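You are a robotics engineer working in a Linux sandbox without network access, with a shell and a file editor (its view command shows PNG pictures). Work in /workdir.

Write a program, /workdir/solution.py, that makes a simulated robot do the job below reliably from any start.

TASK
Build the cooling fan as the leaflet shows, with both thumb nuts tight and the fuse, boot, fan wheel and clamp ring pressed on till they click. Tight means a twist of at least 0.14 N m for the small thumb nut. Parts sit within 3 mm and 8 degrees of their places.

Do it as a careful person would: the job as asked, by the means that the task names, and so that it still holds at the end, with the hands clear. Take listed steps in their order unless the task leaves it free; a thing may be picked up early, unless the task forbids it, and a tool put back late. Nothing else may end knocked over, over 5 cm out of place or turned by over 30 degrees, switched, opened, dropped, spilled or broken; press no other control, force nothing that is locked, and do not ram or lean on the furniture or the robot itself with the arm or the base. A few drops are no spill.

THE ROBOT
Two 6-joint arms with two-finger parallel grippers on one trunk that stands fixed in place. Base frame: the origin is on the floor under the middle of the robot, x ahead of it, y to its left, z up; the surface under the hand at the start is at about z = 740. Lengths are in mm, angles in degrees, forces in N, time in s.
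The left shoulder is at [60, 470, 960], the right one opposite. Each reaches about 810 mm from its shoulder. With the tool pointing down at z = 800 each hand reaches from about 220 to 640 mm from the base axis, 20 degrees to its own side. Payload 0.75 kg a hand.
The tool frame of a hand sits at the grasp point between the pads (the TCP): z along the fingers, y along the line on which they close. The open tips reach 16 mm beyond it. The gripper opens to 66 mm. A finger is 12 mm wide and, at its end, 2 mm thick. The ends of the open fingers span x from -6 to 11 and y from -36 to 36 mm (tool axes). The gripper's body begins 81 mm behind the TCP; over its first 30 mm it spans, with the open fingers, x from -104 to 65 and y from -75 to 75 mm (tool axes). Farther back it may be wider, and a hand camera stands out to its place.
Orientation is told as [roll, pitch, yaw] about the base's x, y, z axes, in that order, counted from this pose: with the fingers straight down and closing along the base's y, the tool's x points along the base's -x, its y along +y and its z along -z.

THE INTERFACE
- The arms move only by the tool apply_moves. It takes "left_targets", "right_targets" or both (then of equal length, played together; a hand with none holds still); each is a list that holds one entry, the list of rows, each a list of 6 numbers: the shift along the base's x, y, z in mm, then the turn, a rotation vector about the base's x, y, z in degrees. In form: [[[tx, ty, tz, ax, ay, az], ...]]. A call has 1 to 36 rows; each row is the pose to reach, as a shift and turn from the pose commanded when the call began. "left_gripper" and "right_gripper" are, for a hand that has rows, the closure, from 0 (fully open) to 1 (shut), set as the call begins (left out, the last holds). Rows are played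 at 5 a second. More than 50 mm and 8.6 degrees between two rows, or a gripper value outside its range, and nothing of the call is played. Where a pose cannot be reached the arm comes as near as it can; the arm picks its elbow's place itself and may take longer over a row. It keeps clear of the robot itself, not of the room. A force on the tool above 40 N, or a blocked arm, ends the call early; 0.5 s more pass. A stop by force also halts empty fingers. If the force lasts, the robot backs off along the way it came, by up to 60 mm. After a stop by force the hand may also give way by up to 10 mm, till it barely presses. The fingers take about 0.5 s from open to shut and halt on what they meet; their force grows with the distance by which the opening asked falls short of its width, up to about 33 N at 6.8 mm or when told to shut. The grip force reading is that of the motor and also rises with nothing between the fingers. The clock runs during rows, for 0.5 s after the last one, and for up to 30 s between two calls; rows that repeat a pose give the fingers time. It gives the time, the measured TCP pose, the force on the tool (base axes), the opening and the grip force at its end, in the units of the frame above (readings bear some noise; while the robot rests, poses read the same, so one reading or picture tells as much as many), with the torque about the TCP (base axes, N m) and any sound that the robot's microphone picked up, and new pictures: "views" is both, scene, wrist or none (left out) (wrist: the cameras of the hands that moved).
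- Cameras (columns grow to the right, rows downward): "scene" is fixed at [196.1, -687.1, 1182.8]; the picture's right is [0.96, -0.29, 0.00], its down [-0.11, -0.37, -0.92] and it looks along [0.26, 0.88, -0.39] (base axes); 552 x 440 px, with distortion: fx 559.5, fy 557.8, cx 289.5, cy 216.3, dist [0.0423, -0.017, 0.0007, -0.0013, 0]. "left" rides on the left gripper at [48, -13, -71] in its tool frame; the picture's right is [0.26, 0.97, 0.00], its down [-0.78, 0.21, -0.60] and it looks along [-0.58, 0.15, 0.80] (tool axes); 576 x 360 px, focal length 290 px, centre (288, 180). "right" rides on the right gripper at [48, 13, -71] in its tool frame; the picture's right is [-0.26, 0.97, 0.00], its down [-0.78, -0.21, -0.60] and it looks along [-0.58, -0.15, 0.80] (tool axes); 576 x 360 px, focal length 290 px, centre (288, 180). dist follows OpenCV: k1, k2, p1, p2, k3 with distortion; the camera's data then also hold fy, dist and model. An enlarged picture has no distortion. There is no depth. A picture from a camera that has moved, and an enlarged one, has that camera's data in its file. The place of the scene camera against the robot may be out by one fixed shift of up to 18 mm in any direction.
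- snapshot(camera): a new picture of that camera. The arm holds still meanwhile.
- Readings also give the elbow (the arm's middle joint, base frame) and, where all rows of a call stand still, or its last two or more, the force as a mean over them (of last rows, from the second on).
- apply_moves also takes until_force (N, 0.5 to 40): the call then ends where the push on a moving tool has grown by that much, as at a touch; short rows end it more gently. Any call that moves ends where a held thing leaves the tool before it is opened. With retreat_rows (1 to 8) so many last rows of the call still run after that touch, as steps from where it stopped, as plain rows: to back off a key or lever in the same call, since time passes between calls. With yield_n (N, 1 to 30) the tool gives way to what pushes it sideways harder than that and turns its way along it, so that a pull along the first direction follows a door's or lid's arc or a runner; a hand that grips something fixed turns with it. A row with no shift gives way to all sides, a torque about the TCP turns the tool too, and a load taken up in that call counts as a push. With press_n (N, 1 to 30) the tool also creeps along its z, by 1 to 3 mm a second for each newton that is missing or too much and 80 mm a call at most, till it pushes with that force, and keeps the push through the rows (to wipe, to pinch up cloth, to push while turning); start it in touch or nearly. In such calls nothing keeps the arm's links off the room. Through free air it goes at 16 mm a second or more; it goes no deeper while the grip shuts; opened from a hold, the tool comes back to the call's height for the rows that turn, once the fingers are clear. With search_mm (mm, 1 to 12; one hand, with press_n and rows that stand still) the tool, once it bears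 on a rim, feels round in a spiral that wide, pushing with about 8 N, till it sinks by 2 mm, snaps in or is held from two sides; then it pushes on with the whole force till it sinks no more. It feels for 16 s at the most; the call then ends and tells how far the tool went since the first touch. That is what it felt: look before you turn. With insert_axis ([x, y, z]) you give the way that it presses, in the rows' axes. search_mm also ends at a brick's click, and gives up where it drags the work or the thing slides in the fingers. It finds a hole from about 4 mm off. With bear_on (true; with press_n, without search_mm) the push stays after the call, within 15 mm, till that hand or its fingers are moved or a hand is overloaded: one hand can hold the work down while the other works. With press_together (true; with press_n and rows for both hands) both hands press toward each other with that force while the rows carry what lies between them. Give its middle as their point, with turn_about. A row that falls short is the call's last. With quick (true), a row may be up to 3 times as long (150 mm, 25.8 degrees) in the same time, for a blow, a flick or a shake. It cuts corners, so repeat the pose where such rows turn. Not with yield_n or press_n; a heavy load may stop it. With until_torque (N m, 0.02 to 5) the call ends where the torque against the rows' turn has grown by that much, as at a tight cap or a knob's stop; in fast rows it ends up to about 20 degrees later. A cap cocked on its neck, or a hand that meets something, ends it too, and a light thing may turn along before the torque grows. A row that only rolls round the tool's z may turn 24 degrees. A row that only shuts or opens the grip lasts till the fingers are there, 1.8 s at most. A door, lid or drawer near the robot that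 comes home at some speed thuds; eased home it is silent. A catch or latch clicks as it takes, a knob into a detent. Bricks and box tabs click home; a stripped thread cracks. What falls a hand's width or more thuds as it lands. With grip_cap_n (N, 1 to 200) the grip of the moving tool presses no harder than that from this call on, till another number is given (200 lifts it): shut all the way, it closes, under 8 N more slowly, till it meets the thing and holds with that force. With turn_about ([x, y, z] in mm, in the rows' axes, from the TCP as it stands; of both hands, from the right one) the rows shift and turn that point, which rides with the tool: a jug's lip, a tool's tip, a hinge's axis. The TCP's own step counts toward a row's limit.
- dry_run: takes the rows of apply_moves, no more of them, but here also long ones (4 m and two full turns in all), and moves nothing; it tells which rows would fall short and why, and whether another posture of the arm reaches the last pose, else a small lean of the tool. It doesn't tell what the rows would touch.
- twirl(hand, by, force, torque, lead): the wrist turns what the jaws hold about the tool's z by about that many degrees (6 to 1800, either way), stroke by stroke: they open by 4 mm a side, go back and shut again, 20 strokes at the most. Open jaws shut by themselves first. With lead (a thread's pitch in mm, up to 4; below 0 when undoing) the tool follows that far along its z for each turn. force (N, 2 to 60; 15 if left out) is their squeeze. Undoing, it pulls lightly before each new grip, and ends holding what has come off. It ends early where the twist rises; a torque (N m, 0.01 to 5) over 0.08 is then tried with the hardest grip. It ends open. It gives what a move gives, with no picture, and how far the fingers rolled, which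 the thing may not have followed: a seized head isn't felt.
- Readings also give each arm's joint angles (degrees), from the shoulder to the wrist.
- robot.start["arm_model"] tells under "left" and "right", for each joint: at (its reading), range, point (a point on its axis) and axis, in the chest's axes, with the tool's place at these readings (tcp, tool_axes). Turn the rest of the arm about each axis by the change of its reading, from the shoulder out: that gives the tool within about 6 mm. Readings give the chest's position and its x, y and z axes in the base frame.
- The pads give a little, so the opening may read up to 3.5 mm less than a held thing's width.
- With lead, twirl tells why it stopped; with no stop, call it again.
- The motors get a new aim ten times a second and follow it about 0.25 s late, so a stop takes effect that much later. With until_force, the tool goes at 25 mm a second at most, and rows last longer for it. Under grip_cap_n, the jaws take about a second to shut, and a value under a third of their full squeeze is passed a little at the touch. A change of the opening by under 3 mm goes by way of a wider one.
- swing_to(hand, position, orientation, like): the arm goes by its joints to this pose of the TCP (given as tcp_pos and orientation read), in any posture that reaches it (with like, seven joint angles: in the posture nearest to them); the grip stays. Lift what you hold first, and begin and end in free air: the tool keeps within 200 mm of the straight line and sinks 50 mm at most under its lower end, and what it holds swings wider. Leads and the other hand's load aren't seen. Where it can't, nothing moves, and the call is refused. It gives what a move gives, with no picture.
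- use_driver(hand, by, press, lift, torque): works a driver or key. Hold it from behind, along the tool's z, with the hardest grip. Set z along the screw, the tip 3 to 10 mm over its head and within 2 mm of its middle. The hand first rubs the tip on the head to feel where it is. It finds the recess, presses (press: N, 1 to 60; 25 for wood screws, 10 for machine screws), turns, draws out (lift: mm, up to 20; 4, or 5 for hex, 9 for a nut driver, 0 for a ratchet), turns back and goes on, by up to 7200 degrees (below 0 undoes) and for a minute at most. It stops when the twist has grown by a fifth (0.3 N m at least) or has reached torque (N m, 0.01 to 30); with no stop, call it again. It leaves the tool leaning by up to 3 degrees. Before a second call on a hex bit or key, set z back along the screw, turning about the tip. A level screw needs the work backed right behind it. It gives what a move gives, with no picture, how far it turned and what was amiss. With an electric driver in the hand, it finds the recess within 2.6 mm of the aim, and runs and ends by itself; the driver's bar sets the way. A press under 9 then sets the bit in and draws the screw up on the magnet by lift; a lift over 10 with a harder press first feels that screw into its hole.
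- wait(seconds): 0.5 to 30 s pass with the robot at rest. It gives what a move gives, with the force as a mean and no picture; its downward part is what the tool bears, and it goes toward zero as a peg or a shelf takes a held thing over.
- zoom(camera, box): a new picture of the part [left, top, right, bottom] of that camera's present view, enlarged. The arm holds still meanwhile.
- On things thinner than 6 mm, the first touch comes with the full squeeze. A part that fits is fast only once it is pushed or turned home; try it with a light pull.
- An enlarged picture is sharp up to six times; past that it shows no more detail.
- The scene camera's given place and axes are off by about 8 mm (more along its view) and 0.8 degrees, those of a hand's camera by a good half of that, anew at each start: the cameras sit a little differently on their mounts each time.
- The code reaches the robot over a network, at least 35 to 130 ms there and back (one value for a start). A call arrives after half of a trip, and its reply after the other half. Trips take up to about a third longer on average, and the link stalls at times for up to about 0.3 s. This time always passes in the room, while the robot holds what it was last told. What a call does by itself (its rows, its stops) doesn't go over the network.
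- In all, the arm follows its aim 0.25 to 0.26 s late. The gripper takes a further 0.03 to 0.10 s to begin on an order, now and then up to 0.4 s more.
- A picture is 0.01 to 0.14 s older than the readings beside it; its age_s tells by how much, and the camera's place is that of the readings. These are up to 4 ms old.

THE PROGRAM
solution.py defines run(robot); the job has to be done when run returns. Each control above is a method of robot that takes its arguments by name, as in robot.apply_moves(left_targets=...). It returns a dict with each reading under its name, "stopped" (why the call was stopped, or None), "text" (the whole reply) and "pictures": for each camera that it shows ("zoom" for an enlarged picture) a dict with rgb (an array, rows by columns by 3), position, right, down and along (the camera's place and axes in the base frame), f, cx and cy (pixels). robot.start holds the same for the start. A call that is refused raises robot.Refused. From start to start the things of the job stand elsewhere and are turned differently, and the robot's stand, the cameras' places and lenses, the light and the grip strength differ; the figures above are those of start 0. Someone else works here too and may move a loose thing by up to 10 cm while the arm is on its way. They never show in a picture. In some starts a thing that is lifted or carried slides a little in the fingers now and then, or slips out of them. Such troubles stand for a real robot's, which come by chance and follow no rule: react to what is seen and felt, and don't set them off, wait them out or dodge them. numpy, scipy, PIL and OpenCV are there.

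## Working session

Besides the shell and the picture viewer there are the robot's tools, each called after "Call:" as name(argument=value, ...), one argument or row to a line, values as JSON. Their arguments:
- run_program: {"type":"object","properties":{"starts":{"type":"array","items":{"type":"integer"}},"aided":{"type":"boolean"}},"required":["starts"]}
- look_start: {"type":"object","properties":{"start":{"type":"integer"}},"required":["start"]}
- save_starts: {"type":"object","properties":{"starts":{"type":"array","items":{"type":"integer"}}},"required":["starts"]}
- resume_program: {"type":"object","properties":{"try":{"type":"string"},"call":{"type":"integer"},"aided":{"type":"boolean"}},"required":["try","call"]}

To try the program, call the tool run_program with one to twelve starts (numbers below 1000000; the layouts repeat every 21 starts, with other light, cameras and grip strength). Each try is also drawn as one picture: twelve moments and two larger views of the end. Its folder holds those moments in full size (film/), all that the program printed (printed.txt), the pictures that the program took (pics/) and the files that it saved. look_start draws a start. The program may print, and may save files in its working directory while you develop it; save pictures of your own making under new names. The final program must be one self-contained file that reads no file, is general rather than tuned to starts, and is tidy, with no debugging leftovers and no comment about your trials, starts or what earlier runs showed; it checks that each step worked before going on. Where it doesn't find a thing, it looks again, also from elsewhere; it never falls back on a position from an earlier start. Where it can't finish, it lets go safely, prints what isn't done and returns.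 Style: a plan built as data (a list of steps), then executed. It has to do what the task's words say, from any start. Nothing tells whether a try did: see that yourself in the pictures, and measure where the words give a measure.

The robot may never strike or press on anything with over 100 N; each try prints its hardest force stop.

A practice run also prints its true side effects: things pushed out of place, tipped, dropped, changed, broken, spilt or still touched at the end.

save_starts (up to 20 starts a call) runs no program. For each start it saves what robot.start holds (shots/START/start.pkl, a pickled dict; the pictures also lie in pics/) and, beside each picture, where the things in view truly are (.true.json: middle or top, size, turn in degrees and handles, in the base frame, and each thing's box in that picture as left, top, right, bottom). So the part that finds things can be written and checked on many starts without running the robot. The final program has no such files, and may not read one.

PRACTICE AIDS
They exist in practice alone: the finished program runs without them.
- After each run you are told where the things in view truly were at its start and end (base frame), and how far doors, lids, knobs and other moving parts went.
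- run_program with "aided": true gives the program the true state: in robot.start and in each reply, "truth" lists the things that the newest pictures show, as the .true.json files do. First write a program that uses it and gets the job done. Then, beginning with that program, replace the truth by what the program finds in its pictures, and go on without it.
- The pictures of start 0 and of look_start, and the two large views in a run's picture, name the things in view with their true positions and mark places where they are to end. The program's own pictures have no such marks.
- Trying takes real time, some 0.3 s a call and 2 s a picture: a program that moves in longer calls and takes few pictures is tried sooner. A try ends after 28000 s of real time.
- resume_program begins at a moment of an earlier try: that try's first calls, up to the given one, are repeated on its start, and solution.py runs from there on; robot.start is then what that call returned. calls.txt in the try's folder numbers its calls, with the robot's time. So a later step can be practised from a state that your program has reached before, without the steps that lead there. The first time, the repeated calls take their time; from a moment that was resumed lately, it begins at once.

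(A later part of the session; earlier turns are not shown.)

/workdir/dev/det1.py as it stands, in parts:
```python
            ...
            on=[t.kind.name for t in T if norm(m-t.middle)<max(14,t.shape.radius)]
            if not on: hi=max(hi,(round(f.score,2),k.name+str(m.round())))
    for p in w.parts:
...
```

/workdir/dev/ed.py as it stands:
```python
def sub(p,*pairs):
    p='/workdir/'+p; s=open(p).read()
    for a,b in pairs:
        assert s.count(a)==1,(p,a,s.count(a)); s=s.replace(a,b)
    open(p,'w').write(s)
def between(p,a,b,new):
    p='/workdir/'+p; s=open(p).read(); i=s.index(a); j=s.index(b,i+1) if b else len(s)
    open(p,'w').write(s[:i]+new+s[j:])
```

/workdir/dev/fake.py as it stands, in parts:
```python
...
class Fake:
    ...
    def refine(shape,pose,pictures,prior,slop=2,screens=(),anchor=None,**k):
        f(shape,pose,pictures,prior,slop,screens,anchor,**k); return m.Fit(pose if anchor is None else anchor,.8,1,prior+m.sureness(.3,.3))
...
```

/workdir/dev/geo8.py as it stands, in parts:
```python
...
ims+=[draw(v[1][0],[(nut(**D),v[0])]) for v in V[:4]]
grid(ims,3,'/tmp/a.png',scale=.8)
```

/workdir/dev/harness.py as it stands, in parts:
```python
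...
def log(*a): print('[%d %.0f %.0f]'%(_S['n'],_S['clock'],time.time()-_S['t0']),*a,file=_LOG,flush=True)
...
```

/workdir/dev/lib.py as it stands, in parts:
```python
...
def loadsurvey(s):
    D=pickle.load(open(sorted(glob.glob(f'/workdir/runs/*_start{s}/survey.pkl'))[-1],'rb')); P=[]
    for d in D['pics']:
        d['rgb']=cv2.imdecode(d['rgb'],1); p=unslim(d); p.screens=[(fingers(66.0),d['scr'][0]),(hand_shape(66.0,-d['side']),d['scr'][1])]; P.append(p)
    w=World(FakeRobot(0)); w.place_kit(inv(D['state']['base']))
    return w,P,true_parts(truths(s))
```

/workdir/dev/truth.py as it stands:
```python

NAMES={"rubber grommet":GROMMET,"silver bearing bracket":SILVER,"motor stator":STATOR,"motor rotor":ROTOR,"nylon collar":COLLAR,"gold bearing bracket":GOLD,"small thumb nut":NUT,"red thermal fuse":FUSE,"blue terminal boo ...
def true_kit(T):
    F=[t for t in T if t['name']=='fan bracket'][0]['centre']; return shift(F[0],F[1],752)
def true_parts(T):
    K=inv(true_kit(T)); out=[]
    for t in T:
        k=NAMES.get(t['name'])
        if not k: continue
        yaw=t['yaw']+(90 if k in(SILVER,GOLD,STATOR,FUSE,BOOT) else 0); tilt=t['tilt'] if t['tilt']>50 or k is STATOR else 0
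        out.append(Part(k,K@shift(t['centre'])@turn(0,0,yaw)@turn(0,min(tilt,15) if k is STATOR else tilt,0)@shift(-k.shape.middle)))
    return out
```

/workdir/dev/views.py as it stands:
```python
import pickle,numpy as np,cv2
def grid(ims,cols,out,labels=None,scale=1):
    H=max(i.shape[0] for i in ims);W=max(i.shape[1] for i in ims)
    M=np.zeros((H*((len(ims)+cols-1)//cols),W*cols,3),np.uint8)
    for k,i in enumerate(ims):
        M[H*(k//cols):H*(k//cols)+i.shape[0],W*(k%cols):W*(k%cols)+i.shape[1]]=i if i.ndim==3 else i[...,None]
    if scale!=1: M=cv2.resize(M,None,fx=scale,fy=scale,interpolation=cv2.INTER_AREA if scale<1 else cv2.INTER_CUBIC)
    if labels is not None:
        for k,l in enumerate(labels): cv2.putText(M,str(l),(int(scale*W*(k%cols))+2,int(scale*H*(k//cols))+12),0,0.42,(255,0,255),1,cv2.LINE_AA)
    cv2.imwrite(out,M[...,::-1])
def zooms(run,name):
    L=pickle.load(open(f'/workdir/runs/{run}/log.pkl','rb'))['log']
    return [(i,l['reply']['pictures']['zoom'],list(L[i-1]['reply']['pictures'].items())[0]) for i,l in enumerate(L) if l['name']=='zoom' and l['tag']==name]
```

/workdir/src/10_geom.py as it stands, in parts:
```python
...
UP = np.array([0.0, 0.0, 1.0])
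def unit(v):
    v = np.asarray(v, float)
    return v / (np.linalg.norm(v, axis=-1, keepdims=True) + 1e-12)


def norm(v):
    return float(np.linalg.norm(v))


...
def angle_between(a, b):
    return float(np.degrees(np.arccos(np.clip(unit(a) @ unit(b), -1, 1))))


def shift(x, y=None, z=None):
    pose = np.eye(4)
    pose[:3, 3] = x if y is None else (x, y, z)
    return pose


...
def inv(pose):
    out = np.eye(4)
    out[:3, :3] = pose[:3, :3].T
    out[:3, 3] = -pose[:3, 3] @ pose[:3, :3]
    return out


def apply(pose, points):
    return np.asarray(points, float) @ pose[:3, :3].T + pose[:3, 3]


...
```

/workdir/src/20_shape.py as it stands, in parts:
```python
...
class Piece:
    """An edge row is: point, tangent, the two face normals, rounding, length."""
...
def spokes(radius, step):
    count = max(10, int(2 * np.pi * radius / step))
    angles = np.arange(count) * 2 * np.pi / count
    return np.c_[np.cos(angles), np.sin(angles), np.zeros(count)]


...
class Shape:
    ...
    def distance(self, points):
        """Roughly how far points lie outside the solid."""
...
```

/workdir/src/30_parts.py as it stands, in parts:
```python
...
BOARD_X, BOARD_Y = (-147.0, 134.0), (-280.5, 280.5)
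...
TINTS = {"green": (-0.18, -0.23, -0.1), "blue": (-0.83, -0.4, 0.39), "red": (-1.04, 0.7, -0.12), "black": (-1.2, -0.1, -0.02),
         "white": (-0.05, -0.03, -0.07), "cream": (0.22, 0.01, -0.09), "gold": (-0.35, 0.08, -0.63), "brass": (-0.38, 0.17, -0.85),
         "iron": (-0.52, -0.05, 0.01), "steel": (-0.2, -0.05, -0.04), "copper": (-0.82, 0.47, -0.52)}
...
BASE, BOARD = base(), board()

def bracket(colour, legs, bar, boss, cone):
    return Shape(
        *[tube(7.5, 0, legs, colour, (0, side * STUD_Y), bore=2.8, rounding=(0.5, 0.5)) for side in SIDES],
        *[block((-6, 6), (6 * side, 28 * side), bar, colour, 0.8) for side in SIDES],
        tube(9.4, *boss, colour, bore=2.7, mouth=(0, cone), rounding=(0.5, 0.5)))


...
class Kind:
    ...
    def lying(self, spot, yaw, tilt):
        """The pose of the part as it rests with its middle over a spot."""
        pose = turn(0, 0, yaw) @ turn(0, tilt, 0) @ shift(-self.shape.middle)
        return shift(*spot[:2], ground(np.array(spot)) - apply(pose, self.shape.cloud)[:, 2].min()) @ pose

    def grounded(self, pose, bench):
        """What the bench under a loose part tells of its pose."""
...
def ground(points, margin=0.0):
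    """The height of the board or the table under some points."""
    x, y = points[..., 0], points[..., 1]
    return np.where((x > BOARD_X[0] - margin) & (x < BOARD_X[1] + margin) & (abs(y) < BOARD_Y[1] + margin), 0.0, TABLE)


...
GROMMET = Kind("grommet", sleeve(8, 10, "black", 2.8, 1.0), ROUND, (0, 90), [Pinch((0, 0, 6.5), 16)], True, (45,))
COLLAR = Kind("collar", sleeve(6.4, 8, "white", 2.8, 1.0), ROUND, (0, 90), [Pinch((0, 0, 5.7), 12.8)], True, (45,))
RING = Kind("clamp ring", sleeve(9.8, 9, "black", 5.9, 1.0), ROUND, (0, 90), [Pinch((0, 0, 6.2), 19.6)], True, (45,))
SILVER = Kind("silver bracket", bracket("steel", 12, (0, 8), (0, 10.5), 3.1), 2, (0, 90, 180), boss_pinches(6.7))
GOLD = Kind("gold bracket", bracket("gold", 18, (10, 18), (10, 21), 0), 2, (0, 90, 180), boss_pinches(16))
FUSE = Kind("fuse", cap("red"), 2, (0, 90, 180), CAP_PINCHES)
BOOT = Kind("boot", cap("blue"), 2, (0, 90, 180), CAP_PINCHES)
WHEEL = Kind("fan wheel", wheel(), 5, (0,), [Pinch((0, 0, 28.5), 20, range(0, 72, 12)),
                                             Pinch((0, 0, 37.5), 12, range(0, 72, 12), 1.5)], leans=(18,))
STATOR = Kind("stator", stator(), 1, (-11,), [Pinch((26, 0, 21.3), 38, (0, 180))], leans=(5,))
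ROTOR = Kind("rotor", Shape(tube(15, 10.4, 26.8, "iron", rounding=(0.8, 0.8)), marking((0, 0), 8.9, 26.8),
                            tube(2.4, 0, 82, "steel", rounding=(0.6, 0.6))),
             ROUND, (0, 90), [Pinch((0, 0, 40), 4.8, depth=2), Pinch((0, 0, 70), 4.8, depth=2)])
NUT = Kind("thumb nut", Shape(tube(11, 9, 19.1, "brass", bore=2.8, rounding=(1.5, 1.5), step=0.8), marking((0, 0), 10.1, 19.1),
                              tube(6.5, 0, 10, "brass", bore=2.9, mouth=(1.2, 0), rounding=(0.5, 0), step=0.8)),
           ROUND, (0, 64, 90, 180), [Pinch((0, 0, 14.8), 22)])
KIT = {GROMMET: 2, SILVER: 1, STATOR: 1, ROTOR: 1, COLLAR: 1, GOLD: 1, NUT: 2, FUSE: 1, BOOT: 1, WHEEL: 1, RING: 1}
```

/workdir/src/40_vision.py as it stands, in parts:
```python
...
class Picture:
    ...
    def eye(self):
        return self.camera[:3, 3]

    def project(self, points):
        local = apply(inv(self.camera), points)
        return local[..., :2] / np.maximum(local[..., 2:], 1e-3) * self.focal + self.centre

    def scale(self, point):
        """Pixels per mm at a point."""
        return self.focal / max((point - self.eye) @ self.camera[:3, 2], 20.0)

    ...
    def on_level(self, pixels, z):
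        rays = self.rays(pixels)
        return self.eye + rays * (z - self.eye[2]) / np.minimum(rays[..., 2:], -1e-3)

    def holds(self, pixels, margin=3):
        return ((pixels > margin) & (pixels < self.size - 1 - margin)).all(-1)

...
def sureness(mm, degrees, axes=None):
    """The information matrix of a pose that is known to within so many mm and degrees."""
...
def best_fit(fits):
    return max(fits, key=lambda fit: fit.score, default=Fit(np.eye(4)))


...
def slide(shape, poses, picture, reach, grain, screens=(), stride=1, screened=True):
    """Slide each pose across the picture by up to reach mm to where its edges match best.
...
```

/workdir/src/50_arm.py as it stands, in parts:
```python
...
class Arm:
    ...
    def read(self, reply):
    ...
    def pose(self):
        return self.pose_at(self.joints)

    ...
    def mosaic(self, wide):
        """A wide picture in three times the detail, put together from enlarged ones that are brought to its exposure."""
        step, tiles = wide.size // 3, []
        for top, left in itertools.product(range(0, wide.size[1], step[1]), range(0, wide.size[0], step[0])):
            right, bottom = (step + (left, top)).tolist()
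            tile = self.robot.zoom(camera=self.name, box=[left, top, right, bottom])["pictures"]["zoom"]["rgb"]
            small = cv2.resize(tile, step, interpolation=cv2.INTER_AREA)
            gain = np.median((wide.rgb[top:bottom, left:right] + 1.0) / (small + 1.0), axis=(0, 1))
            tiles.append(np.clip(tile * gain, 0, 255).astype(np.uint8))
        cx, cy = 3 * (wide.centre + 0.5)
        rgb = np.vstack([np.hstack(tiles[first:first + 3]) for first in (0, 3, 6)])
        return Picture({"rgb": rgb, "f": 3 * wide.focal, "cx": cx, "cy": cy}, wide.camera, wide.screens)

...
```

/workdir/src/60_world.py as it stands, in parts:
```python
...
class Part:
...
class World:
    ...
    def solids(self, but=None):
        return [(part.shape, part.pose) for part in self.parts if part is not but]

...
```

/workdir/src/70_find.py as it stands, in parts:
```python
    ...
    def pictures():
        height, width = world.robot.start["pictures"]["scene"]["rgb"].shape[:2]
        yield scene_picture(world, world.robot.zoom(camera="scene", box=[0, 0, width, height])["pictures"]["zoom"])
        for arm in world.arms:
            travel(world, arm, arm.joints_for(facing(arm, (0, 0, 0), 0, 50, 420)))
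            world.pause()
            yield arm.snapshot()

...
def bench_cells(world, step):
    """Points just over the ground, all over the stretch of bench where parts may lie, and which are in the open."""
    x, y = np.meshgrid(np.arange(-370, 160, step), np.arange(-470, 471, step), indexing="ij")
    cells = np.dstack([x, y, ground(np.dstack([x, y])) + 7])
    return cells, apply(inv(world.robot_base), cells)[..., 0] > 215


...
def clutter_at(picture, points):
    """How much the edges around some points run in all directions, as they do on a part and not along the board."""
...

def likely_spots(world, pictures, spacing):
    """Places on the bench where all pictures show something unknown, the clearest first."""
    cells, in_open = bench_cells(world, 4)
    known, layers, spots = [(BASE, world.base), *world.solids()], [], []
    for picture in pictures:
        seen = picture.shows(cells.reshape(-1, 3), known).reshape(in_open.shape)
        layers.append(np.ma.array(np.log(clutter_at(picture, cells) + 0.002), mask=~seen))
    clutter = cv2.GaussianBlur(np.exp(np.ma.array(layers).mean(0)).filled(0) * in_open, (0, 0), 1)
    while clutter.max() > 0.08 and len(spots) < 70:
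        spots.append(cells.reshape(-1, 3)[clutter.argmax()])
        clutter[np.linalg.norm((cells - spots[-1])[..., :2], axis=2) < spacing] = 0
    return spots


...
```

```bash
cd /workdir; python - <<'EOF'
exec(open('dev/ed.py').read())
between('src/70_find.py','def likely_spots',None,'''def tints_at(picture, points, around):
    """The brightness, redness and blueness at some points, set against the table as the ground around them tells it."""
    tints, grounds = (np.log(picture.colours(each) + 8) @ [[0, 1, 0], [1, -1, -1], [0, 0, 1]] for each in (points, around))
    return tints - np.median(grounds - np.outer(ground(around) == 0, TINTS["green"]), 0)


def likeness(tints, colour):
    off = (tints - TINTS[colour]) / ((0.5, 0.25, 0.2) + np.abs(TINTS[colour]) * (0.1, 0.4, 0.3))
    return np.exp(-0.5 * np.linalg.norm(off, axis=-1) ** 4)


def likely_spots(world, shape, pictures):
    """Places on the bench where the pictures show something unknown in the colours of a part, the likeliest first."""
    cells, in_open = bench_cells(world, 4)
    points, known, layers = cells.reshape(-1, 3), [(BASE, world.base), *world.solids()], []
    for picture in pictures:
        seen = picture.shows(points, known)
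        if seen.any():
            tints = tints_at(picture, points, points[seen]).reshape(cells.shape)
            layer = np.dstack([np.log(clutter_at(picture, cells) + 0.002), *[likeness(tints, colour) for colour in set(shape.colours)]])
            layers.append(np.ma.masked_where(np.broadcast_to(~seen.reshape(*in_open.shape, 1), layer.shape), layer))
    mean = np.ma.array(layers).mean(0)
    clutter = np.maximum(np.exp(mean[..., :1]) - 0.05, 0) * in_open[..., None]
    odds = cv2.GaussianBlur((clutter * (mean[..., 1:] + 0.05)).filled(0), (0, 0), 0.6 + shape.radius / 16)
    odds = np.atleast_3d(odds).prod(2)
    while odds.max() > 0:
        spot = points[odds.argmax()]
        odds[np.linalg.norm((cells - spot)[..., :2], axis=2) < 10 + shape.radius / 2] = 0
        yield spot


def colour_match(shape, pose, picture, screens):
    """How well the colours where a part would be suit the part."""
    around = apply(pose, shape.middle) + np.vstack([spokes(9, 2) * (shape.radius + more) for more in (12, 25, 40)])
    around[:, 2] = ground(around) + 0.5
    around = around[picture.shows(around, screens) & (around[:, 0] < BOARD_X[1])]
    points, normals = apply(pose, shape.skin[:, :3]), shape.skin[:, 3:] @ pose[:3, :3].T
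    shows = (unit(picture.eye - points) * normals).sum(1) > 0.3
    shows[shows] = picture.shows((points + normals)[shows], [*screens, (shape, pose)])
    if len(around) < 5 or shows.sum() < 5:
        return 0.3
    tints, colours = tints_at(picture, points[shows], around), shape.colours[shows]
    return sum(np.mean(colours == colour) * np.percentile(likeness(tints[colours == colour], colour), 70) for colour in set(colours))


def views_of(point, radius, pictures, screens):
    """The pictures that show the space around a point, the best first."""
    around = point + np.vstack([spokes(1, 1) * radius * 0.7 + 3 * UP, UP])
    worth = np.array([picture.shows(around, screens).mean() ** 3 * picture.scale(point) for picture in pictures])
    return [pictures[index] for index in np.argsort(-worth) if worth[index] > 0.25 * worth.max()]


def verified(shape, pose, first, pictures, screens):
    """Find from further pictures how far off a part seen in a first one is, and how well it fits there."""
    middle = apply(pose, shape.middle)
    pixel, height = first.project(middle), middle[2] - apply(pose, shape.cloud)[:, 2].min()
    poses = [shift(first.on_level(pixel, height + z) - middle) @ pose for z in (-12, -6, 0, 6, 12)]
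    others = views_of(apply(poses[2], shape.middle), shape.radius, [each for each in pictures if each is not first], screens)[:3]
    views, starts = [first, *others], poses[:3:2]
    if others:
        across = max(others, key=lambda view: angle_between(view.eye - middle, first.eye - middle))
        starts = [start for _, start in slide(shape, poses, across, 1, 1.2, screens)[:2]]
    fit = best_fit(refine(shape, start, views, sureness(4, 10), 2.5, screens) for start in starts)
    singles = [refine(shape, fit.pose, [view], sureness(1, 0.5), 1, screens) for view in views]
    score = np.average([single.score * colour_match(shape, single.pose, view, screens) for single, view in zip(singles, views)],
                       weights=[single.share * view.scale(middle) + 1e-6 for single, view in zip(singles, views)])
    return replace(fit, score=score * min(1, 0.5 + 0.3 * sum(single.share for single in singles)))


def fit_near(world, kind, spot, pictures):
    """The best fit of a kind of part that lies in any way around a spot."""
    shape, screens, fits = kind.shape, [(world.bench, np.eye(4)), *world.solids()], []
    poses = [kind.lying(spot, yaw, tilt) for tilt in (*kind.tilts, *kind.leans)
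             for yaw in np.arange(0, 360 if tilt % 180 else 360 / kind.spins, np.clip(300 / shape.radius, 6, 22.5))]
    for picture in views_of(spot, shape.radius, pictures, screens)[:2]:
        slid = slide(shape, poses, picture, 0.4 * shape.radius + 6, np.clip(shape.radius / 24, 0.9, 2), stride=2, screened=False)
        fits += [verified(shape, pose, picture, pictures, screens) for match, pose in slid[:3]
                 if match * colour_match(shape, pose, picture, screens) > 0.3]
    return best_fit(fit for fit in fits if abs(kind.grounded(fit.pose, world.bench).pose[2, 3] - fit.pose[2, 3]) < 10)


def missing(world):
    return [kind for kind, count in KIT.items() for _ in range(count - sum(part.kind is kind for part in world.parts))]


def find_parts(world, pictures):
    """Look for the missing parts in some pictures: the striking ones first, and those that look alike together."""
    for alike in ((WHEEL,), (STATOR,), (GOLD,), (NUT, FUSE, BOOT), (RING, GROMMET), (ROTOR, SILVER), (COLLAR,)):
        candidates = []
        for kind in set(alike) & set(missing(world)):
            clear = []
            for spot in itertools.islice(likely_spots(world, kind.shape, pictures), 10):
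                fit = fit_near(world, kind, spot, pictures)
                candidates.append((fit.score, Part(kind, fit.pose)))
                DBG.append((kind, fit))
                if fit.score > 0.62 and all(norm(fit.pose[:3, 3] - other) > 15 for other in clear):
                    clear.append(fit.pose[:3, 3])
                if len(clear) == missing(world).count(kind):
                    break
        for score, part in sorted(candidates, key=lambda candidate: -candidate[0]):
            overlap = max((np.mean(shape.distance(apply(inv(pose), part.cloud)) < 2) for shape, pose in world.solids()), default=0)
            if score > 0.42 and overlap < 0.3 and part.kind in missing(world):
                world.parts.append(part)
DBG=[]
''')
sub('dev/det1.py',("            if not on: hi=max(hi,(round(f.score,2),k.name+str(m.round())))","            hi=max(hi,(round(f.score,2),k.name+str(on or m.round())))"))
EOF
cd dev; export OMP_NUM_THREADS=1 OPENBLAS_NUM_THREADS=1; python det1.py 43 47 4 9 42 44 48 49 50 51 > /tmp/d1 & python det1.py 56 59 52 53 54 55 57 58 61 62 > /tmp/d2; wait; cat /tmp/d1 /tmp/d2
```

```text
Still running in the background as job /tmp/bash_jobs.1000/102c9dd49824 (pid 6799).
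```

```bash
cd /workdir; cat /tmp/d1 /tmp/d2; cat src/65_plan.py dev/steps.py
```

```text
43 94s lo 0.42 boot hi 0.57 clamp ring['grommet'] | 
47 56s lo 0.61 silver bracket hi 0.41 collar[148. 228.  -3.] | 
4 89s lo 0.39 collar hi 0.54 collar['fan wheel'] | MISS collar [ 28. 141.   4.] 0.39; MISS thumb nut [-69. 216.   9.] 0.40; FALSE collar [  72. -340.  -14.]
9 81s lo 0.4 thumb nut hi 0.53 collar[123. 277.  -7.] | MISS collar [ -7. 174.   4.] 0.52; MISS thumb nut [ -47. -288.   -1.] 0.40; FALSE collar [123. 277.  -7.]
42 95s lo 0 collar hi 0.51 collar[121. 117.  11.] | MISS stator [ 58. 308.  13.] 0.31; MISS collar [-25. 324.  -8.] 0.00; FALSE collar [121. 117.  11.]
44 80s lo 0.55 collar hi 0.52 grommet['clamp ring'] | 
48 76s lo 0.41 collar hi 0.55 silver bracket['stator'] | MISS collar [-48. 150.   4.] 0.41; FALSE collar [154. 286.  -2.]
56 89s lo 0.44 boot hi 0.58 silver bracket[-141.  169.   -7.] | 
59 91s lo 0.47 silver bracket hi 0.49 collar[137. 197.   2.] | MISS collar [-254.   18.   -8.] 0.48; tilt clamp ring 38/0; FALSE collar [137. 197.   2.]
52 102s lo 0.34 collar hi 0.44 grommet['clamp ring'] | MISS collar [ 45. 342.  -8.] 0.34
53 75s lo 0.39 silver bracket hi 0.55 collar['fan wheel'] | MISS silver bracket [-14. 307.   1.] 0.39; MISS collar [-184.  -18.   -8.] 0.53; FALSE silver bracket [-150.  -17.    8.]; FALSE collar [  76. -275.    6.]
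54 95s lo 0.44 gold bracket hi 0.51 clamp ring['fan wheel'] | 
55 82s lo 0 collar hi 0.62 collar[134.  35.  -6.] | MISS silver bracket [-178.   26.    1.] 0.00; MISS collar [102.   7.   4.] 0.00; FALSE silver bracket [-152.   94.    7.]; FALSE collar [134.  35.  -6.]

# ---------------------------------------------------------------------------
# Choosing arms and holds, with stops on the table where a part has to be turned or handed over
# ---------------------------------------------------------------------------

HOVER = 42.0
STOP_COST = 9.0


@dataclass
class Hold:
    """The pose of the tool in a part's frame."""
    pose: np.ndarray
    pinch: Pinch


@dataclass
class Move:
    """An arm takes a part at start and leaves it at end, which is its seat or a stop on the way."""
    arm: Arm
    hold: Hold
    start: np.ndarray
    end: np.ndarray
    opening: float
    is_last: bool
    let_go: float


@dataclass
class Step:
    """A part goes down past some heights at which it may catch, pushed with up to force; it may slide the last mm by itself."""
    kind: Kind
    seat: np.ndarray
    gates: tuple
    force: float
    slides: float = 0.0


@functools.lru_cache(maxsize=None)
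def holds_of(kind):
    return [Hold(shift(pinch.point) @ leaning(azimuth, lean) @ shift(0, 0, pinch.depth) @ inv(PADS), pinch)
            for pinch in kind.pinches for azimuth in pinch.azimuths for lean in range(-175, 181, 5)]


def backed(tool, distance):
    """Tool poses drawn back, halfway between straight up and along the fingers."""
    tool = np.array(tool)
    tool[..., :3, 3] += unit(UP - tool[..., :3, 2]) * distance
    return tool


def posture_cost(arm, tools):
    """How awkward tool poses are for an arm; infinite where they are out of its range."""
    joints = arm.joints_for(tools)
    margin = joint_margin(joints)
    cost = (np.maximum(18 - margin, 0) / 9) ** 2 + (np.maximum(55 - joints[..., 2], 0) / 18) ** 2
    cost += (joints[..., 3] / 90) ** 2 + (joints[..., 5] / 150) ** 2
    lean = np.degrees(np.arccos(np.clip(-tools[..., 2, 2], -1, 1)))
    cost += (lean / 42) ** 3 + (np.degrees(tools[..., 2, 1]) / 15) ** 2
    return np.where(margin > 2, cost, np.inf)


def crowding(room):
    return np.inf if room < 0.3 else max(4 - room, 0) ** 2 / 2


def hand_gaps(arm, width, tools, cloud):
    return np.min([gap(arm.shape(min(width, FULL_WIDTH)), tool, cloud) for tool in tools], 0)


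@functools.lru_cache(maxsize=None)
def hold_cost(kind, index, side):
    """What speaks against a hold, wherever the part is."""
    hold = holds_of(kind)[index]
    cloud = apply(inv(hold.pose), kind.shape.cloud)
    if hand_shape(hold.pinch.width + 0.6, side).distance(cloud).min() < 0.1:
        return np.inf
    return hold.pinch.cost + crowding(hand_shape(hold.pinch.width + 9, side).distance(cloud).min() + 2.5)


def table_cost(arm, kind, hold, pose, cloud):
    """The cost of taking or leaving a part that rests at a pose, and the opening to do it with."""
    tools = [backed(pose @ hold.pose, distance) for distance in (0, 5, 12, 25, HOVER)]
    options, trunk = [], min(trunk_gap(arm, joints) for joints in arm.joints_for(tools)) / 3 + 4
    for spare in (14, 8):
        floor, room = hand_gaps(arm, hold.pinch.width + spare, tools, cloud)
        own = hand_gaps(arm, hold.pinch.width + spare, tools[1:3], apply(pose, kind.shape.cloud))[1]
        body = apply(tools[0], arm.shape().cloud[arm.shape().cloud[:, 2] < -30])
        room = min(room, trunk, own + 1, floor + 3, (body[:, 2] - ground(body, 5)).min() - 4)
        options.append((crowding(room) + (14 - spare) / 4, hold.pinch.width + spare))
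        if options[0][0] < 1.5:
            break
    return min(options)


def seat_cost(arm, hold, seat, step, cloud):
    """The cost of lowering a part, letting go and drawing back, and how far above its seat to let go."""
    width, options = hold.pinch.width, [(np.inf, 0)]
    heights = np.arange(0, step.gates[0] + 9, 4.0)
    rooms = np.minimum.accumulate([min(gap(arm.shape(width), shift(0, 0, z) @ seat @ hold.pose, cloud)) for z in heights[::-1]])
    for z, room in zip(heights, rooms[::-1]):
        if z <= step.slides and z / 4 + crowding(room + 1) < min(options)[0]:
            away = [backed(shift(0, 0, z) @ seat @ hold.pose, distance) for distance in (0, 6, 14, 26, HOVER)]
            options.append((z / 4 + crowding(min(room, *hand_gaps(arm, width + 4, away, cloud) + 1) + 1), z))
    return min(options)


def stops(world, part):
    """Poses on free spots of the bench in which a part may be put down."""
    kind = part.kind
    others = world.obstacles(part)
    others = others[others[:, 2] > ground(others) + 1][::4, :2]
    spots = np.array([(x, y) for x in range(-300, 81, 20) for y in range(-380, 381, 20)], float)
    ahead, aside = apply(inv(world.robot_base), np.c_[spots, spots[:, 0] * 0])[:, :2].T
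    level = ground(spots, kind.shape.radius + 12) == ground(spots, -kind.shape.radius - 12)
    free = cKDTree(others).query(spots)[0] - kind.shape.radius
    merit = np.where(level & (free > 12) & (ahead > 270), 2 * np.minimum(free, 60), -1e6)
    chosen = {int(np.argmax(merit - np.hypot(ahead - x, aside - y))) for x, y in ((330, 0), (420, 0), (400, 200), (400, -200))}
    tilts = [tilt for tilt in kind.tilts if (kind, tilt) not in ((ROTOR, 0), (NUT, 90))]
    return [kind.lying(spots[index], yaw, tilt) for index in sorted(chosen) if merit[index] > 0 for tilt in tilts
            for yaw in range(0, 360 // (kind.spins if tilt % 180 == 0 else 1), 30)]


def plan_move(world, part, step, shun=()):
    """The first move of the cheapest way to bring a part to its seat."""
    kind, holds = part.kind, holds_of(part.kind)
    level = turn(0, 0, heading(part.pose[:3, 2])) @ turn(0, tilt_of(part.pose), 0)
    places = np.array([kind.twin(part.pose, level), world.base @ step.seat, *stops(world, part)])
    grips = kind.twins[:, None] @ np.array([hold.pose for hold in holds])
    cloud = world.obstacles(part)

    # The cost of each (place, arm, hold, twin) by reach alone; room is checked once it is on the cheapest way.
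    costs = np.full((len(places), 2, len(holds), len(kind.twins)), np.inf, np.float32)
    for index, place in enumerate(places):
        tools = (place @ grips).swapaxes(0, 1)
        likely = (tools[..., 2, 2] < (-0.25 if index == 1 else -0.55)) & (abs(tools[..., 2, 1]) < (0.75 if index == 0 else 0.25))
        tools = tools[likely]
        above = shift(0, 0, step.gates[0] + 15) @ tools if index == 1 else backed(tools, HOVER)
        for number, arm in enumerate(world.arms):
            costs[index, number][likely] = np.maximum(posture_cost(arm, tools), posture_cost(arm, above))
    cheapest, openings = costs.min(3).reshape(len(places), -1), {}

    def check(index, number, hold, twin):
        arm, pose, opening = world.arms[number], places[index] @ kind.twins[twin], 0
        cost = hold_cost(kind, hold, arm.side)
        if np.isinf(cost):
            costs[:, number, hold] = np.inf
        elif index == 1:
            extra, opening = seat_cost(arm, holds[hold], pose, step, cloud)
            cost += extra
        else:
            extra, opening = table_cost(arm, kind, holds[hold], pose, cloud)
            tool = pose @ holds[hold].pose
            cost = cost / 2 + extra + sum(4 for failed in shun if index == 0 and norm(difference(tool, failed)) < 20)
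        costs[index, number, hold, twin] += cost
        cheapest[:, number * len(holds) + hold] = costs[:, number, hold].min(1)
        openings[index, number, hold, twin] = opening

    for _ in range(3000):
        way = cheapest_way(cheapest)
        if not way:
            break
        keys = [(index, *divmod(choice, len(holds))) for index, choice in way]
        keys = [(*key, int(costs[key].argmin())) for key in keys]
        unchecked = [key for key in keys if key not in openings]
        if not unchecked:
            start, end = (places[index] @ kind.twins[twin] for index, _, _, twin in keys[:2])
            return Move(world.arms[keys[0][1]], holds[keys[0][2]], start, end, openings[keys[0]], len(keys) == 2, openings[keys[1]])
        for key in unchecked:
            check(*key)
    raise Trouble(f"there is no way to take the {kind.name}")


def cheapest_way(costs):
    """The (place, choice) pairs of up to three moves from place 0 to place 1, by costs[place, choice]."""
    reached = np.where(np.arange(len(costs)) == 0, 0, np.inf)
    trail, best, way = [], np.inf, []
    for _ in range(3):
        carrying = reached[:, None] + costs
        leaving = carrying.min(0) + costs
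        trail.append((carrying.argmin(0), leaving.argmin(1)))
        reached = leaving.min(1) + STOP_COST
        if reached[1] < best:
            best, way, place = reached[1], [], 1
            for sources, choices in trail[::-1]:
                choice = int(choices[place])
                way = [(int(sources[choice]), choice), (place, choice), *way]
                place = way[0][0]
        reached[:2] = np.inf
        if best < reached.min() + STOP_COST:
            break
    return way


STEPS=[Step(k,shift(at),*r) for k,at,*r in [(GROMMET,(-12,32,18),(67,),14,8),(GROMMET,(-12,-32,18),(67,),14,8),(SILVER,(-12,0,28),(57,42),8,24),(STATOR,(-12,0,40),(45,30),6.5,20),(ROTOR,(-12,0,29.5),(17,),6.5,4),(COLLAR,(-12,0,56.4),(55,),8,30),(GOLD,(-12,0,56),(46,29,14),8,4),(NUT,(-12,32,74),(11,),4),(NUT,(-12,-32,74),(11,),4),(FUSE,(26,11,64),(7,),8),(BOOT,(26,-11,64),(7,),8),(WHEEL,(-12,0,95),(18,),8),(RING,(-12,0,125),(11,),8)]]
```

```bash
cd /workdir/dev; sleep 200; cat /tmp/d1 | tail -3; tail -4 /tmp/d2; cat > showpart.py <<'EOF'
from lib import *
def showparts(L,out='/tmp/a.png'):
    rows=[]
    for s,name,*at in L:
        w,P,T=loadsurvey(s); t=min([t for t in T if t.kind.name==name],key=lambda t:norm(t.middle[:2]-at) if at else 0); r=[]
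        for p in P:
            c=p.project(t.middle); sc=p.scale(t.middle); h=int((t.shape.radius+22)*sc)
            im=cv2.getRectSubPix(p.rgb,(2*h,2*h),tuple(map(float,c))) if p.holds(c,0) else np.zeros((9,9,3),np.uint8)
            im=cv2.resize(im,(200,200),interpolation=cv2.INTER_CUBIC); cv2.drawMarker(im,(100,100),(255,0,255),markerSize=5); cv2.putText(im,'%d %.1f'%(s,sc),(2,12),0,.45,(255,255,0)); r.append(im)
        rows.append(np.hstack(r))
    cv2.imwrite(out,np.vstack(rows)[...,::-1])
EOF
python - <<'EOF'
from showpart import *
showparts([(4,'collar'),(4,'thumb nut',-69,216),(9,'thumb nut',-47,-288),(42,'stator'),(48,'collar'),(52,'collar'),(53,'silver bracket'),(55,'silver bracket'),(55,'collar')])
EOF
```

```text
49 52s lo 0.47 collar hi 0.52 collar[163. 278.   3.] | MISS collar [-229.  -65.   -8.] 0.47; FALSE collar [  48. -301.    5.]
50 72s lo 0 collar hi 0.58 collar[ 146. -130.    2.] | MISS silver bracket [-141.  243.    6.] 0.30; MISS collar [-204.   62.   -8.] 0.00; FALSE silver bracket [ 155. -243.   -7.]; FALSE collar [ 146. -130.    2.]
51 51s lo 0.49 thumb nut hi 0.45 collar[127. 253.   7.] | 
55 82s lo 0 collar hi 0.62 collar[134.  35.  -6.] | MISS silver bracket [-178.   26.    1.] 0.00; MISS collar [102.   7.   4.] 0.00; FALSE silver bracket [-152.   94.    7.]; FALSE collar [134.  35.  -6.]
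57 70s lo 0.54 collar hi 0.53 collar[ 132. -211.   -5.] | tilt fan wheel 20/0
58 69s lo 0 stator hi 0.41 collar['fan wheel'] | MISS stator [ 84. 288.  18.] 0.00
61 89s lo 0 stator hi 0.47 grommet['clamp ring'] | MISS stator [-50. 303.  10.] 0.00; MISS collar [-243.  212.   -8.] 0.45; FALSE collar [134.  10.   2.]Traceback (most recent call last):
  File "<stdin>", line 2, in <module>
  File "/workdir/dev/showpart.py", line 11, in showparts
    cv2.imwrite(out,np.vstack(rows)[...,::-1])
                    ~~~~~~~~~^^^^^^
    return _nx.concatenate(arrs, 0, dtype=dtype, casting=casting)
           ~~~~~~~~~~~~~~~^^^^^^^^^^^^^^^^^^^^^^^^^^^^^^^^^^^^^^^
ValueError: all the input array dimensions except for the concatenation axis must match exactly, but along dimension 1, the array at index 0 has size 1600 and the array at index 3 has size 1400
```

View /tmp/a.png

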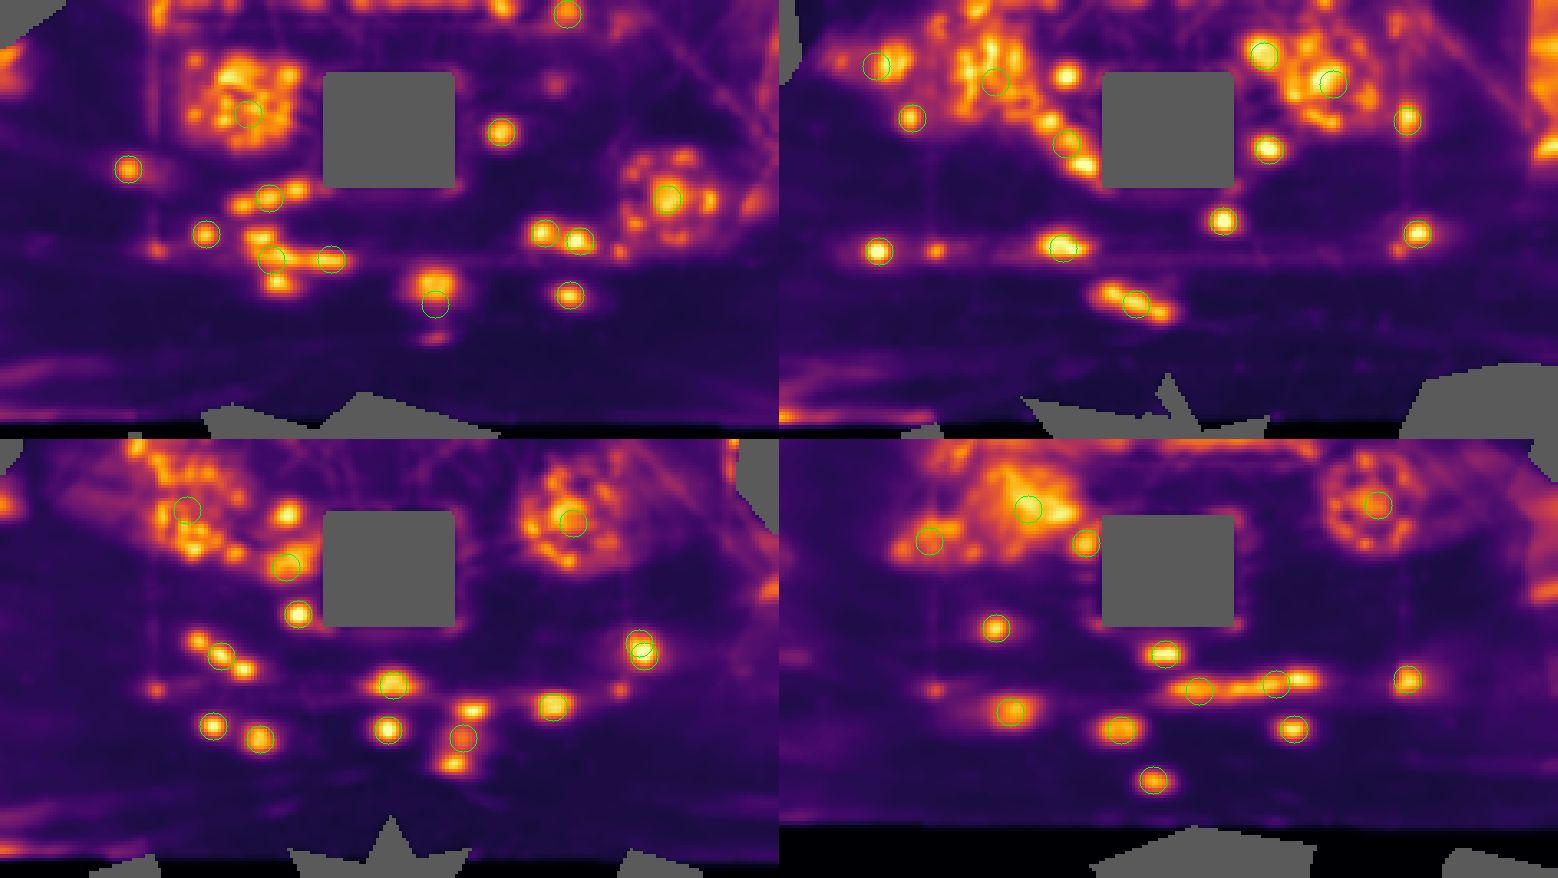

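```bash
cd /workdir/dev; sed -i 's/for p in P:/for p in P[:7]:/' showpart.py; python - <<'EOF'
from showpart import *
showparts([(4,'collar'),(4,'thumb nut',-69,216),(9,'thumb nut',-47,-288),(42,'stator'),(48,'collar'),(52,'collar'),(53,'silver bracket'),(55,'silver bracket'),(55,'collar')])
EOF
```

```text
(no output)
```

View /tmp/a.png

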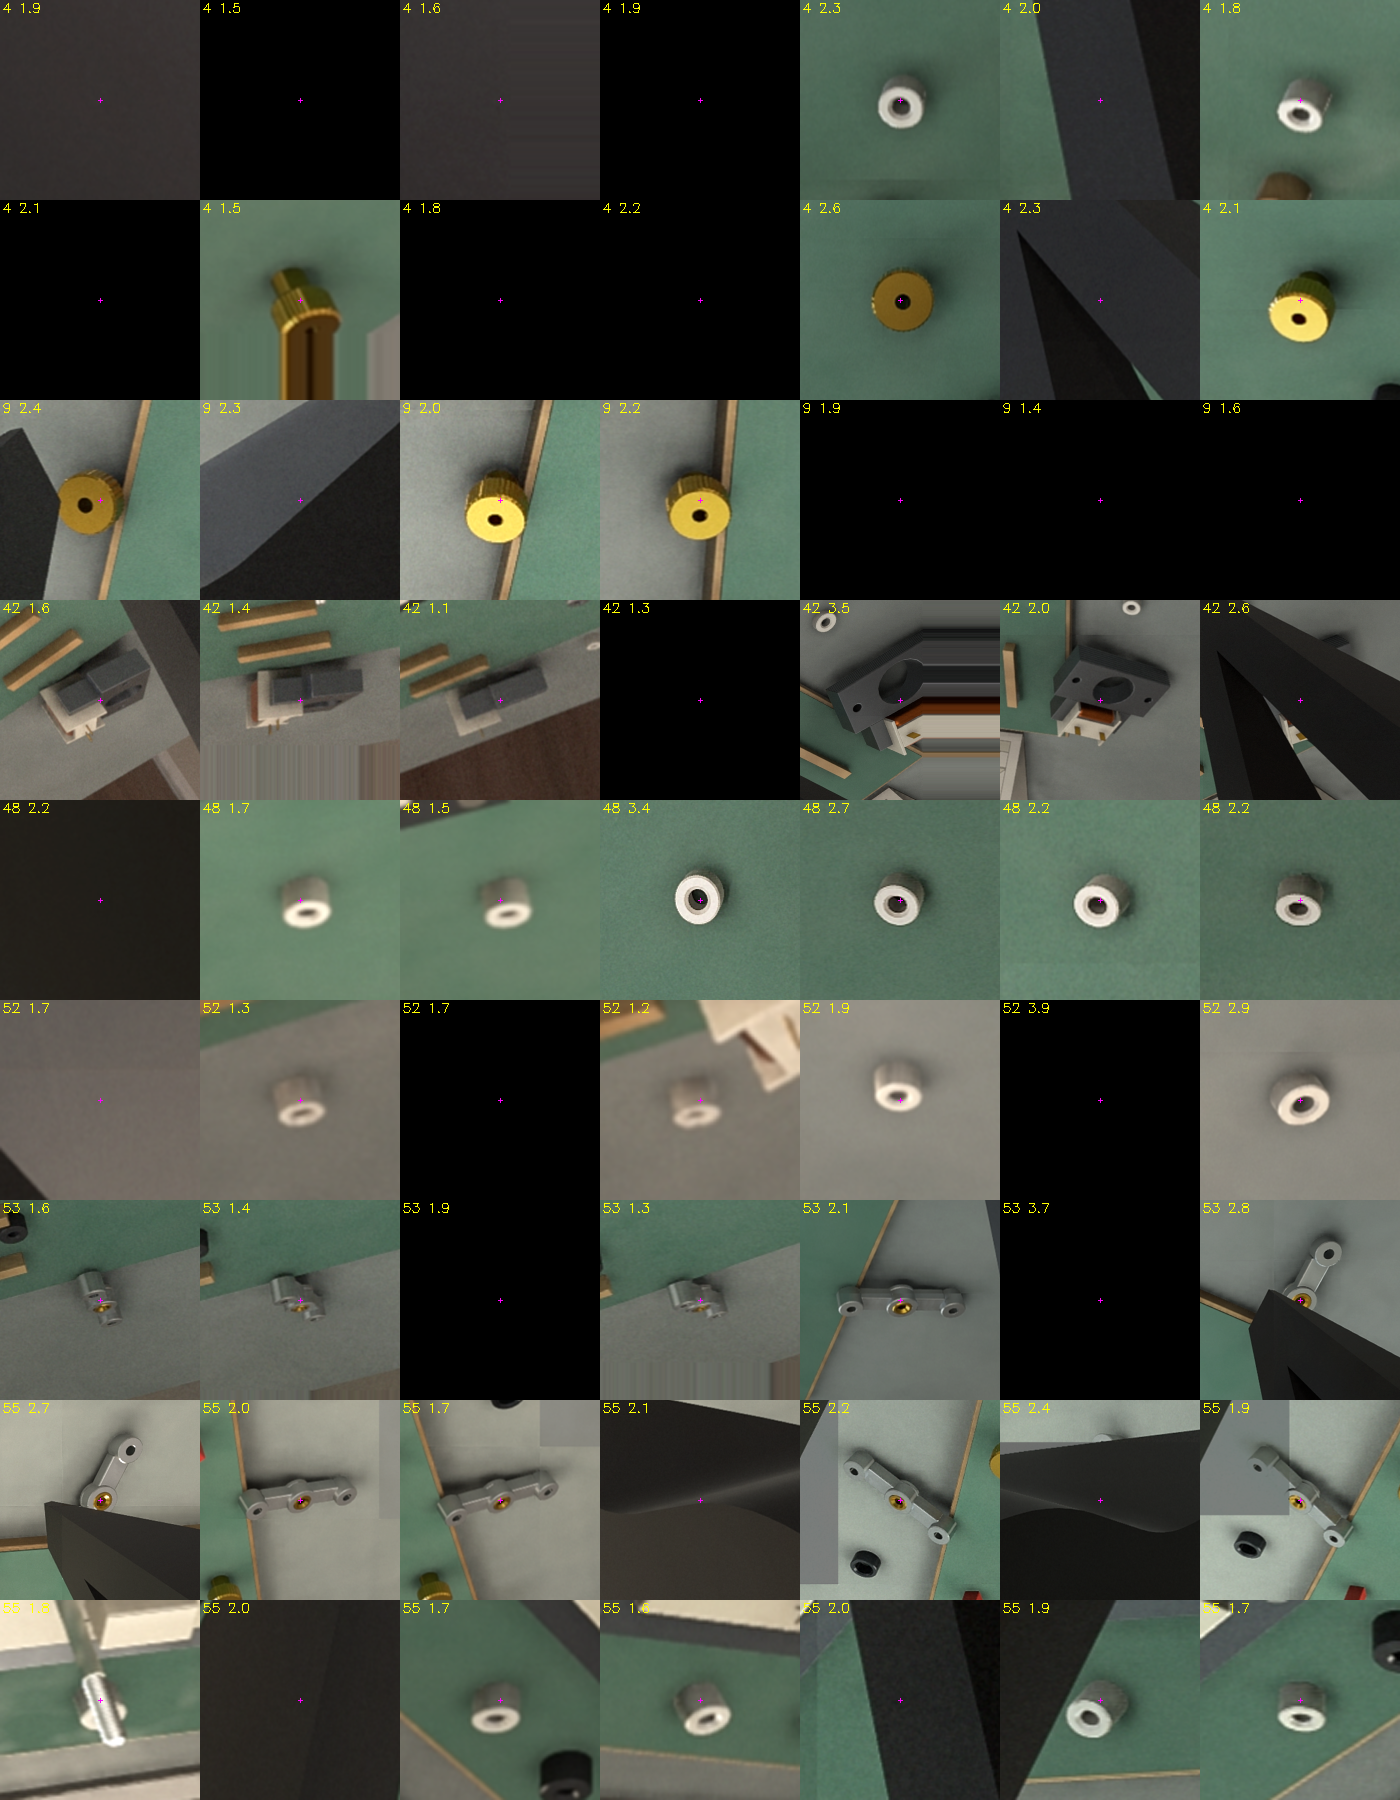

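```bash
cd /workdir; python - <<'EOF'
exec(open('dev/ed.py').read())
sub('src/30_parts.py',('''def bracket(colour, legs, bar, boss, cone):
    return Shape(
''','''def bracket(colour, legs, bar, boss, cone):
    bush = spokes(4.3, 2)
    return Shape(
        Piece(np.zeros((0, 14)), np.c_[bush * 4.3 + boss[1] * UP, bush * 0 + UP], "brass" if cone else colour),
'''))
sub('src/50_arm.py',('''            small = cv2.resize(tile, step, interpolation=cv2.INTER_AREA)
            gain = np.median((wide.rgb[top:bottom, left:right] + 1.0) / (small + 1.0), axis=(0, 1))
            tiles.append(np.clip(tile * gain, 0, 255).astype(np.uint8))
''','''            small, coarse = cv2.resize(tile, step, interpolation=cv2.INTER_AREA), wide.rgb[top:bottom, left:right]
            unclipped = small.max(2) < 245
            gain = (coarse[unclipped].sum(0) + 1.0) / (small[unclipped].sum(0) + 1.0)
            tiles.append(np.where(tile < 245, np.minimum(tile * gain, 255), cv2.resize(coarse, wide.size)))
'''))
EOF
cd dev; python - <<'EOF'
from lib import *
TF=pickle.load(open('truefits.pkl','rb')); K={k.name:k for k in KIT}; R={}
for s,L in TF.items():
    w,P,T=loadsurvey(s); w.parts=[Part(K[n],p) for n,p,_ in L]
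    for part,(_,pose,sc) in zip(w.parts,L):
        if sc<.55: continue
        shape=part.shape; screens=[(w.bench,np.eye(4))]+w.solids(part)
        for picture in views_of(part.middle,shape.radius,P,screens)[:3]:
            around = apply(pose, shape.middle) + np.vstack([spokes(9, 2) * (shape.radius + more) for more in (12, 25, 40)])
            around[:, 2] = ground(around) + 0.5
            around = around[picture.shows(around, screens) & (around[:, 0] < BOARD_X[1])]
            points, normals = apply(pose, shape.skin[:, :3]), shape.skin[:, 3:] @ pose[:3, :3].T
            shows = (unit(picture.eye - points) * normals).sum(1) > 0.3
            shows[shows] = picture.shows((points + normals)[shows], [*screens, (shape, pose)])
            if len(around)<5 or shows.sum()<5: continue
            t=tints_at(picture,points[shows],around); up=normals[shows,2]>.5
            for c in set(shape.colours[shows]):
                for u in (0,1):
                    m=(shape.colours[shows]==c)&(up==u)
                    if m.sum()>3: R.setdefault((str(c),part.kind.name,u),[]).append(np.median(t[m],0))
for k in sorted(R):
    a=np.array(R[k]); print(k,len(a),np.median(a,0),(np.percentile(a,95,0)-np.percentile(a,5,0))/2,np.percentile(a[:,0],[5,95]))
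EOF
```

```text
('black', 'clamp ring', 0) 50 [-1.52 -0.03  0.01] [0.28 0.17 0.08] [-1.8  -1.23]
('black', 'clamp ring', 1) 52 [-1.09  0.01  0.04] [0.52 0.04 0.05] [-1.56 -0.52]
('black', 'grommet', 0) 105 [-1.66  0.   -0.02] [0.33 0.05 0.05] [-1.85 -1.18]
('black', 'grommet', 1) 113 [-0.88  0.04  0.03] [0.16 0.02 0.02] [-1.   -0.67]
('blue', 'boot', 0) 54 [-1.04 -0.35  0.42] [0.27 0.22 0.11] [-1.29 -0.75]
('blue', 'boot', 1) 60 [-0.32 -0.36  0.5 ] [0.15 0.15 0.13] [-0.39 -0.09]
('brass', 'silver bracket', 1) 46 [-0.21  0.26 -0.81] [0.38 0.08 0.28] [-0.54  0.23]
('brass', 'stator', 0) 36 [-0.21  0.23 -0.45] [0.32 0.11 0.36] [-0.36  0.28]
('brass', 'thumb nut', 0) 112 [-0.69  0.15 -0.88] [0.16 0.15 0.27] [-0.86 -0.54]
('brass', 'thumb nut', 1) 120 [-0.32  0.27 -0.9 ] [0.51 0.09 0.22] [-0.68  0.34]
('copper', 'stator', 0) 22 [-0.95  0.62 -0.44] [0.58 0.21 0.22] [-1.78 -0.61]
('copper', 'stator', 1) 37 [-0.4   0.46 -0.43] [0.58 0.3  0.34] [-0.87  0.29]
('cream', 'fan wheel', 0) 59 [-0.16  0.07 -0.08] [0.17 0.01 0.02] [-0.26  0.08]
('cream', 'fan wheel', 1) 57 [ 0.34  0.05 -0.03] [0.08 0.03 0.04] [0.26 0.42]
('cream', 'stator', 0) 39 [-0.34  0.08 -0.06] [0.51 0.09 0.07] [-0.9   0.12]
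('cream', 'stator', 1) 36 [ 0.41  0.05 -0.04] [0.09 0.02 0.02] [0.31 0.48]
('gold', 'gold bracket', 0) 56 [-0.56  0.1  -0.64] [0.13 0.13 0.12] [-0.69 -0.42]
('gold', 'gold bracket', 1) 57 [-0.24  0.17 -0.63] [0.34 0.04 0.13] [-0.52  0.15]
('iron', 'rotor', 0) 58 [-0.86 -0.03 -0.01] [0.23 0.13 0.06] [-0.97 -0.51]
('iron', 'rotor', 1) 58 [-0.05  0.03  0.02] [0.46 0.04 0.03] [-0.45  0.47]
('iron', 'stator', 0) 34 [-0.91 -0.07 -0.01] [0.29 0.11 0.06] [-1.24 -0.66]
('iron', 'stator', 1) 38 [-0.38  0.01  0.04] [0.39 0.04 0.04] [-0.85 -0.07]
('red', 'fuse', 0) 53 [-1.31  0.78 -0.09] [0.28 0.2  0.07] [-1.6  -1.04]
('red', 'fuse', 1) 59 [-0.73  1.02 -0.06] [0.27 0.26 0.05] [-0.87 -0.32]
('steel', 'rotor', 0) 58 [-0.37 -0.01 -0.03] [0.16 0.06 0.04] [-0.47 -0.15]
('steel', 'rotor', 1) 54 [0.   0.03 0.01] [0.41 0.04 0.04] [-0.39  0.43]
('steel', 'silver bracket', 0) 47 [-0.53 -0.01 -0.03] [0.29 0.11 0.05] [-0.74 -0.16]
('steel', 'silver bracket', 1) 46 [0.04 0.03 0.01] [0.25 0.02 0.02] [-0.28  0.23]
('white', 'collar', 0) 42 [-0.35  0.02 -0.05] [0.24 0.04 0.04] [-0.52 -0.05]
('white', 'collar', 1) 44 [0.44 0.04 0.01] [0.15 0.04 0.04] [0.2  0.51]
```

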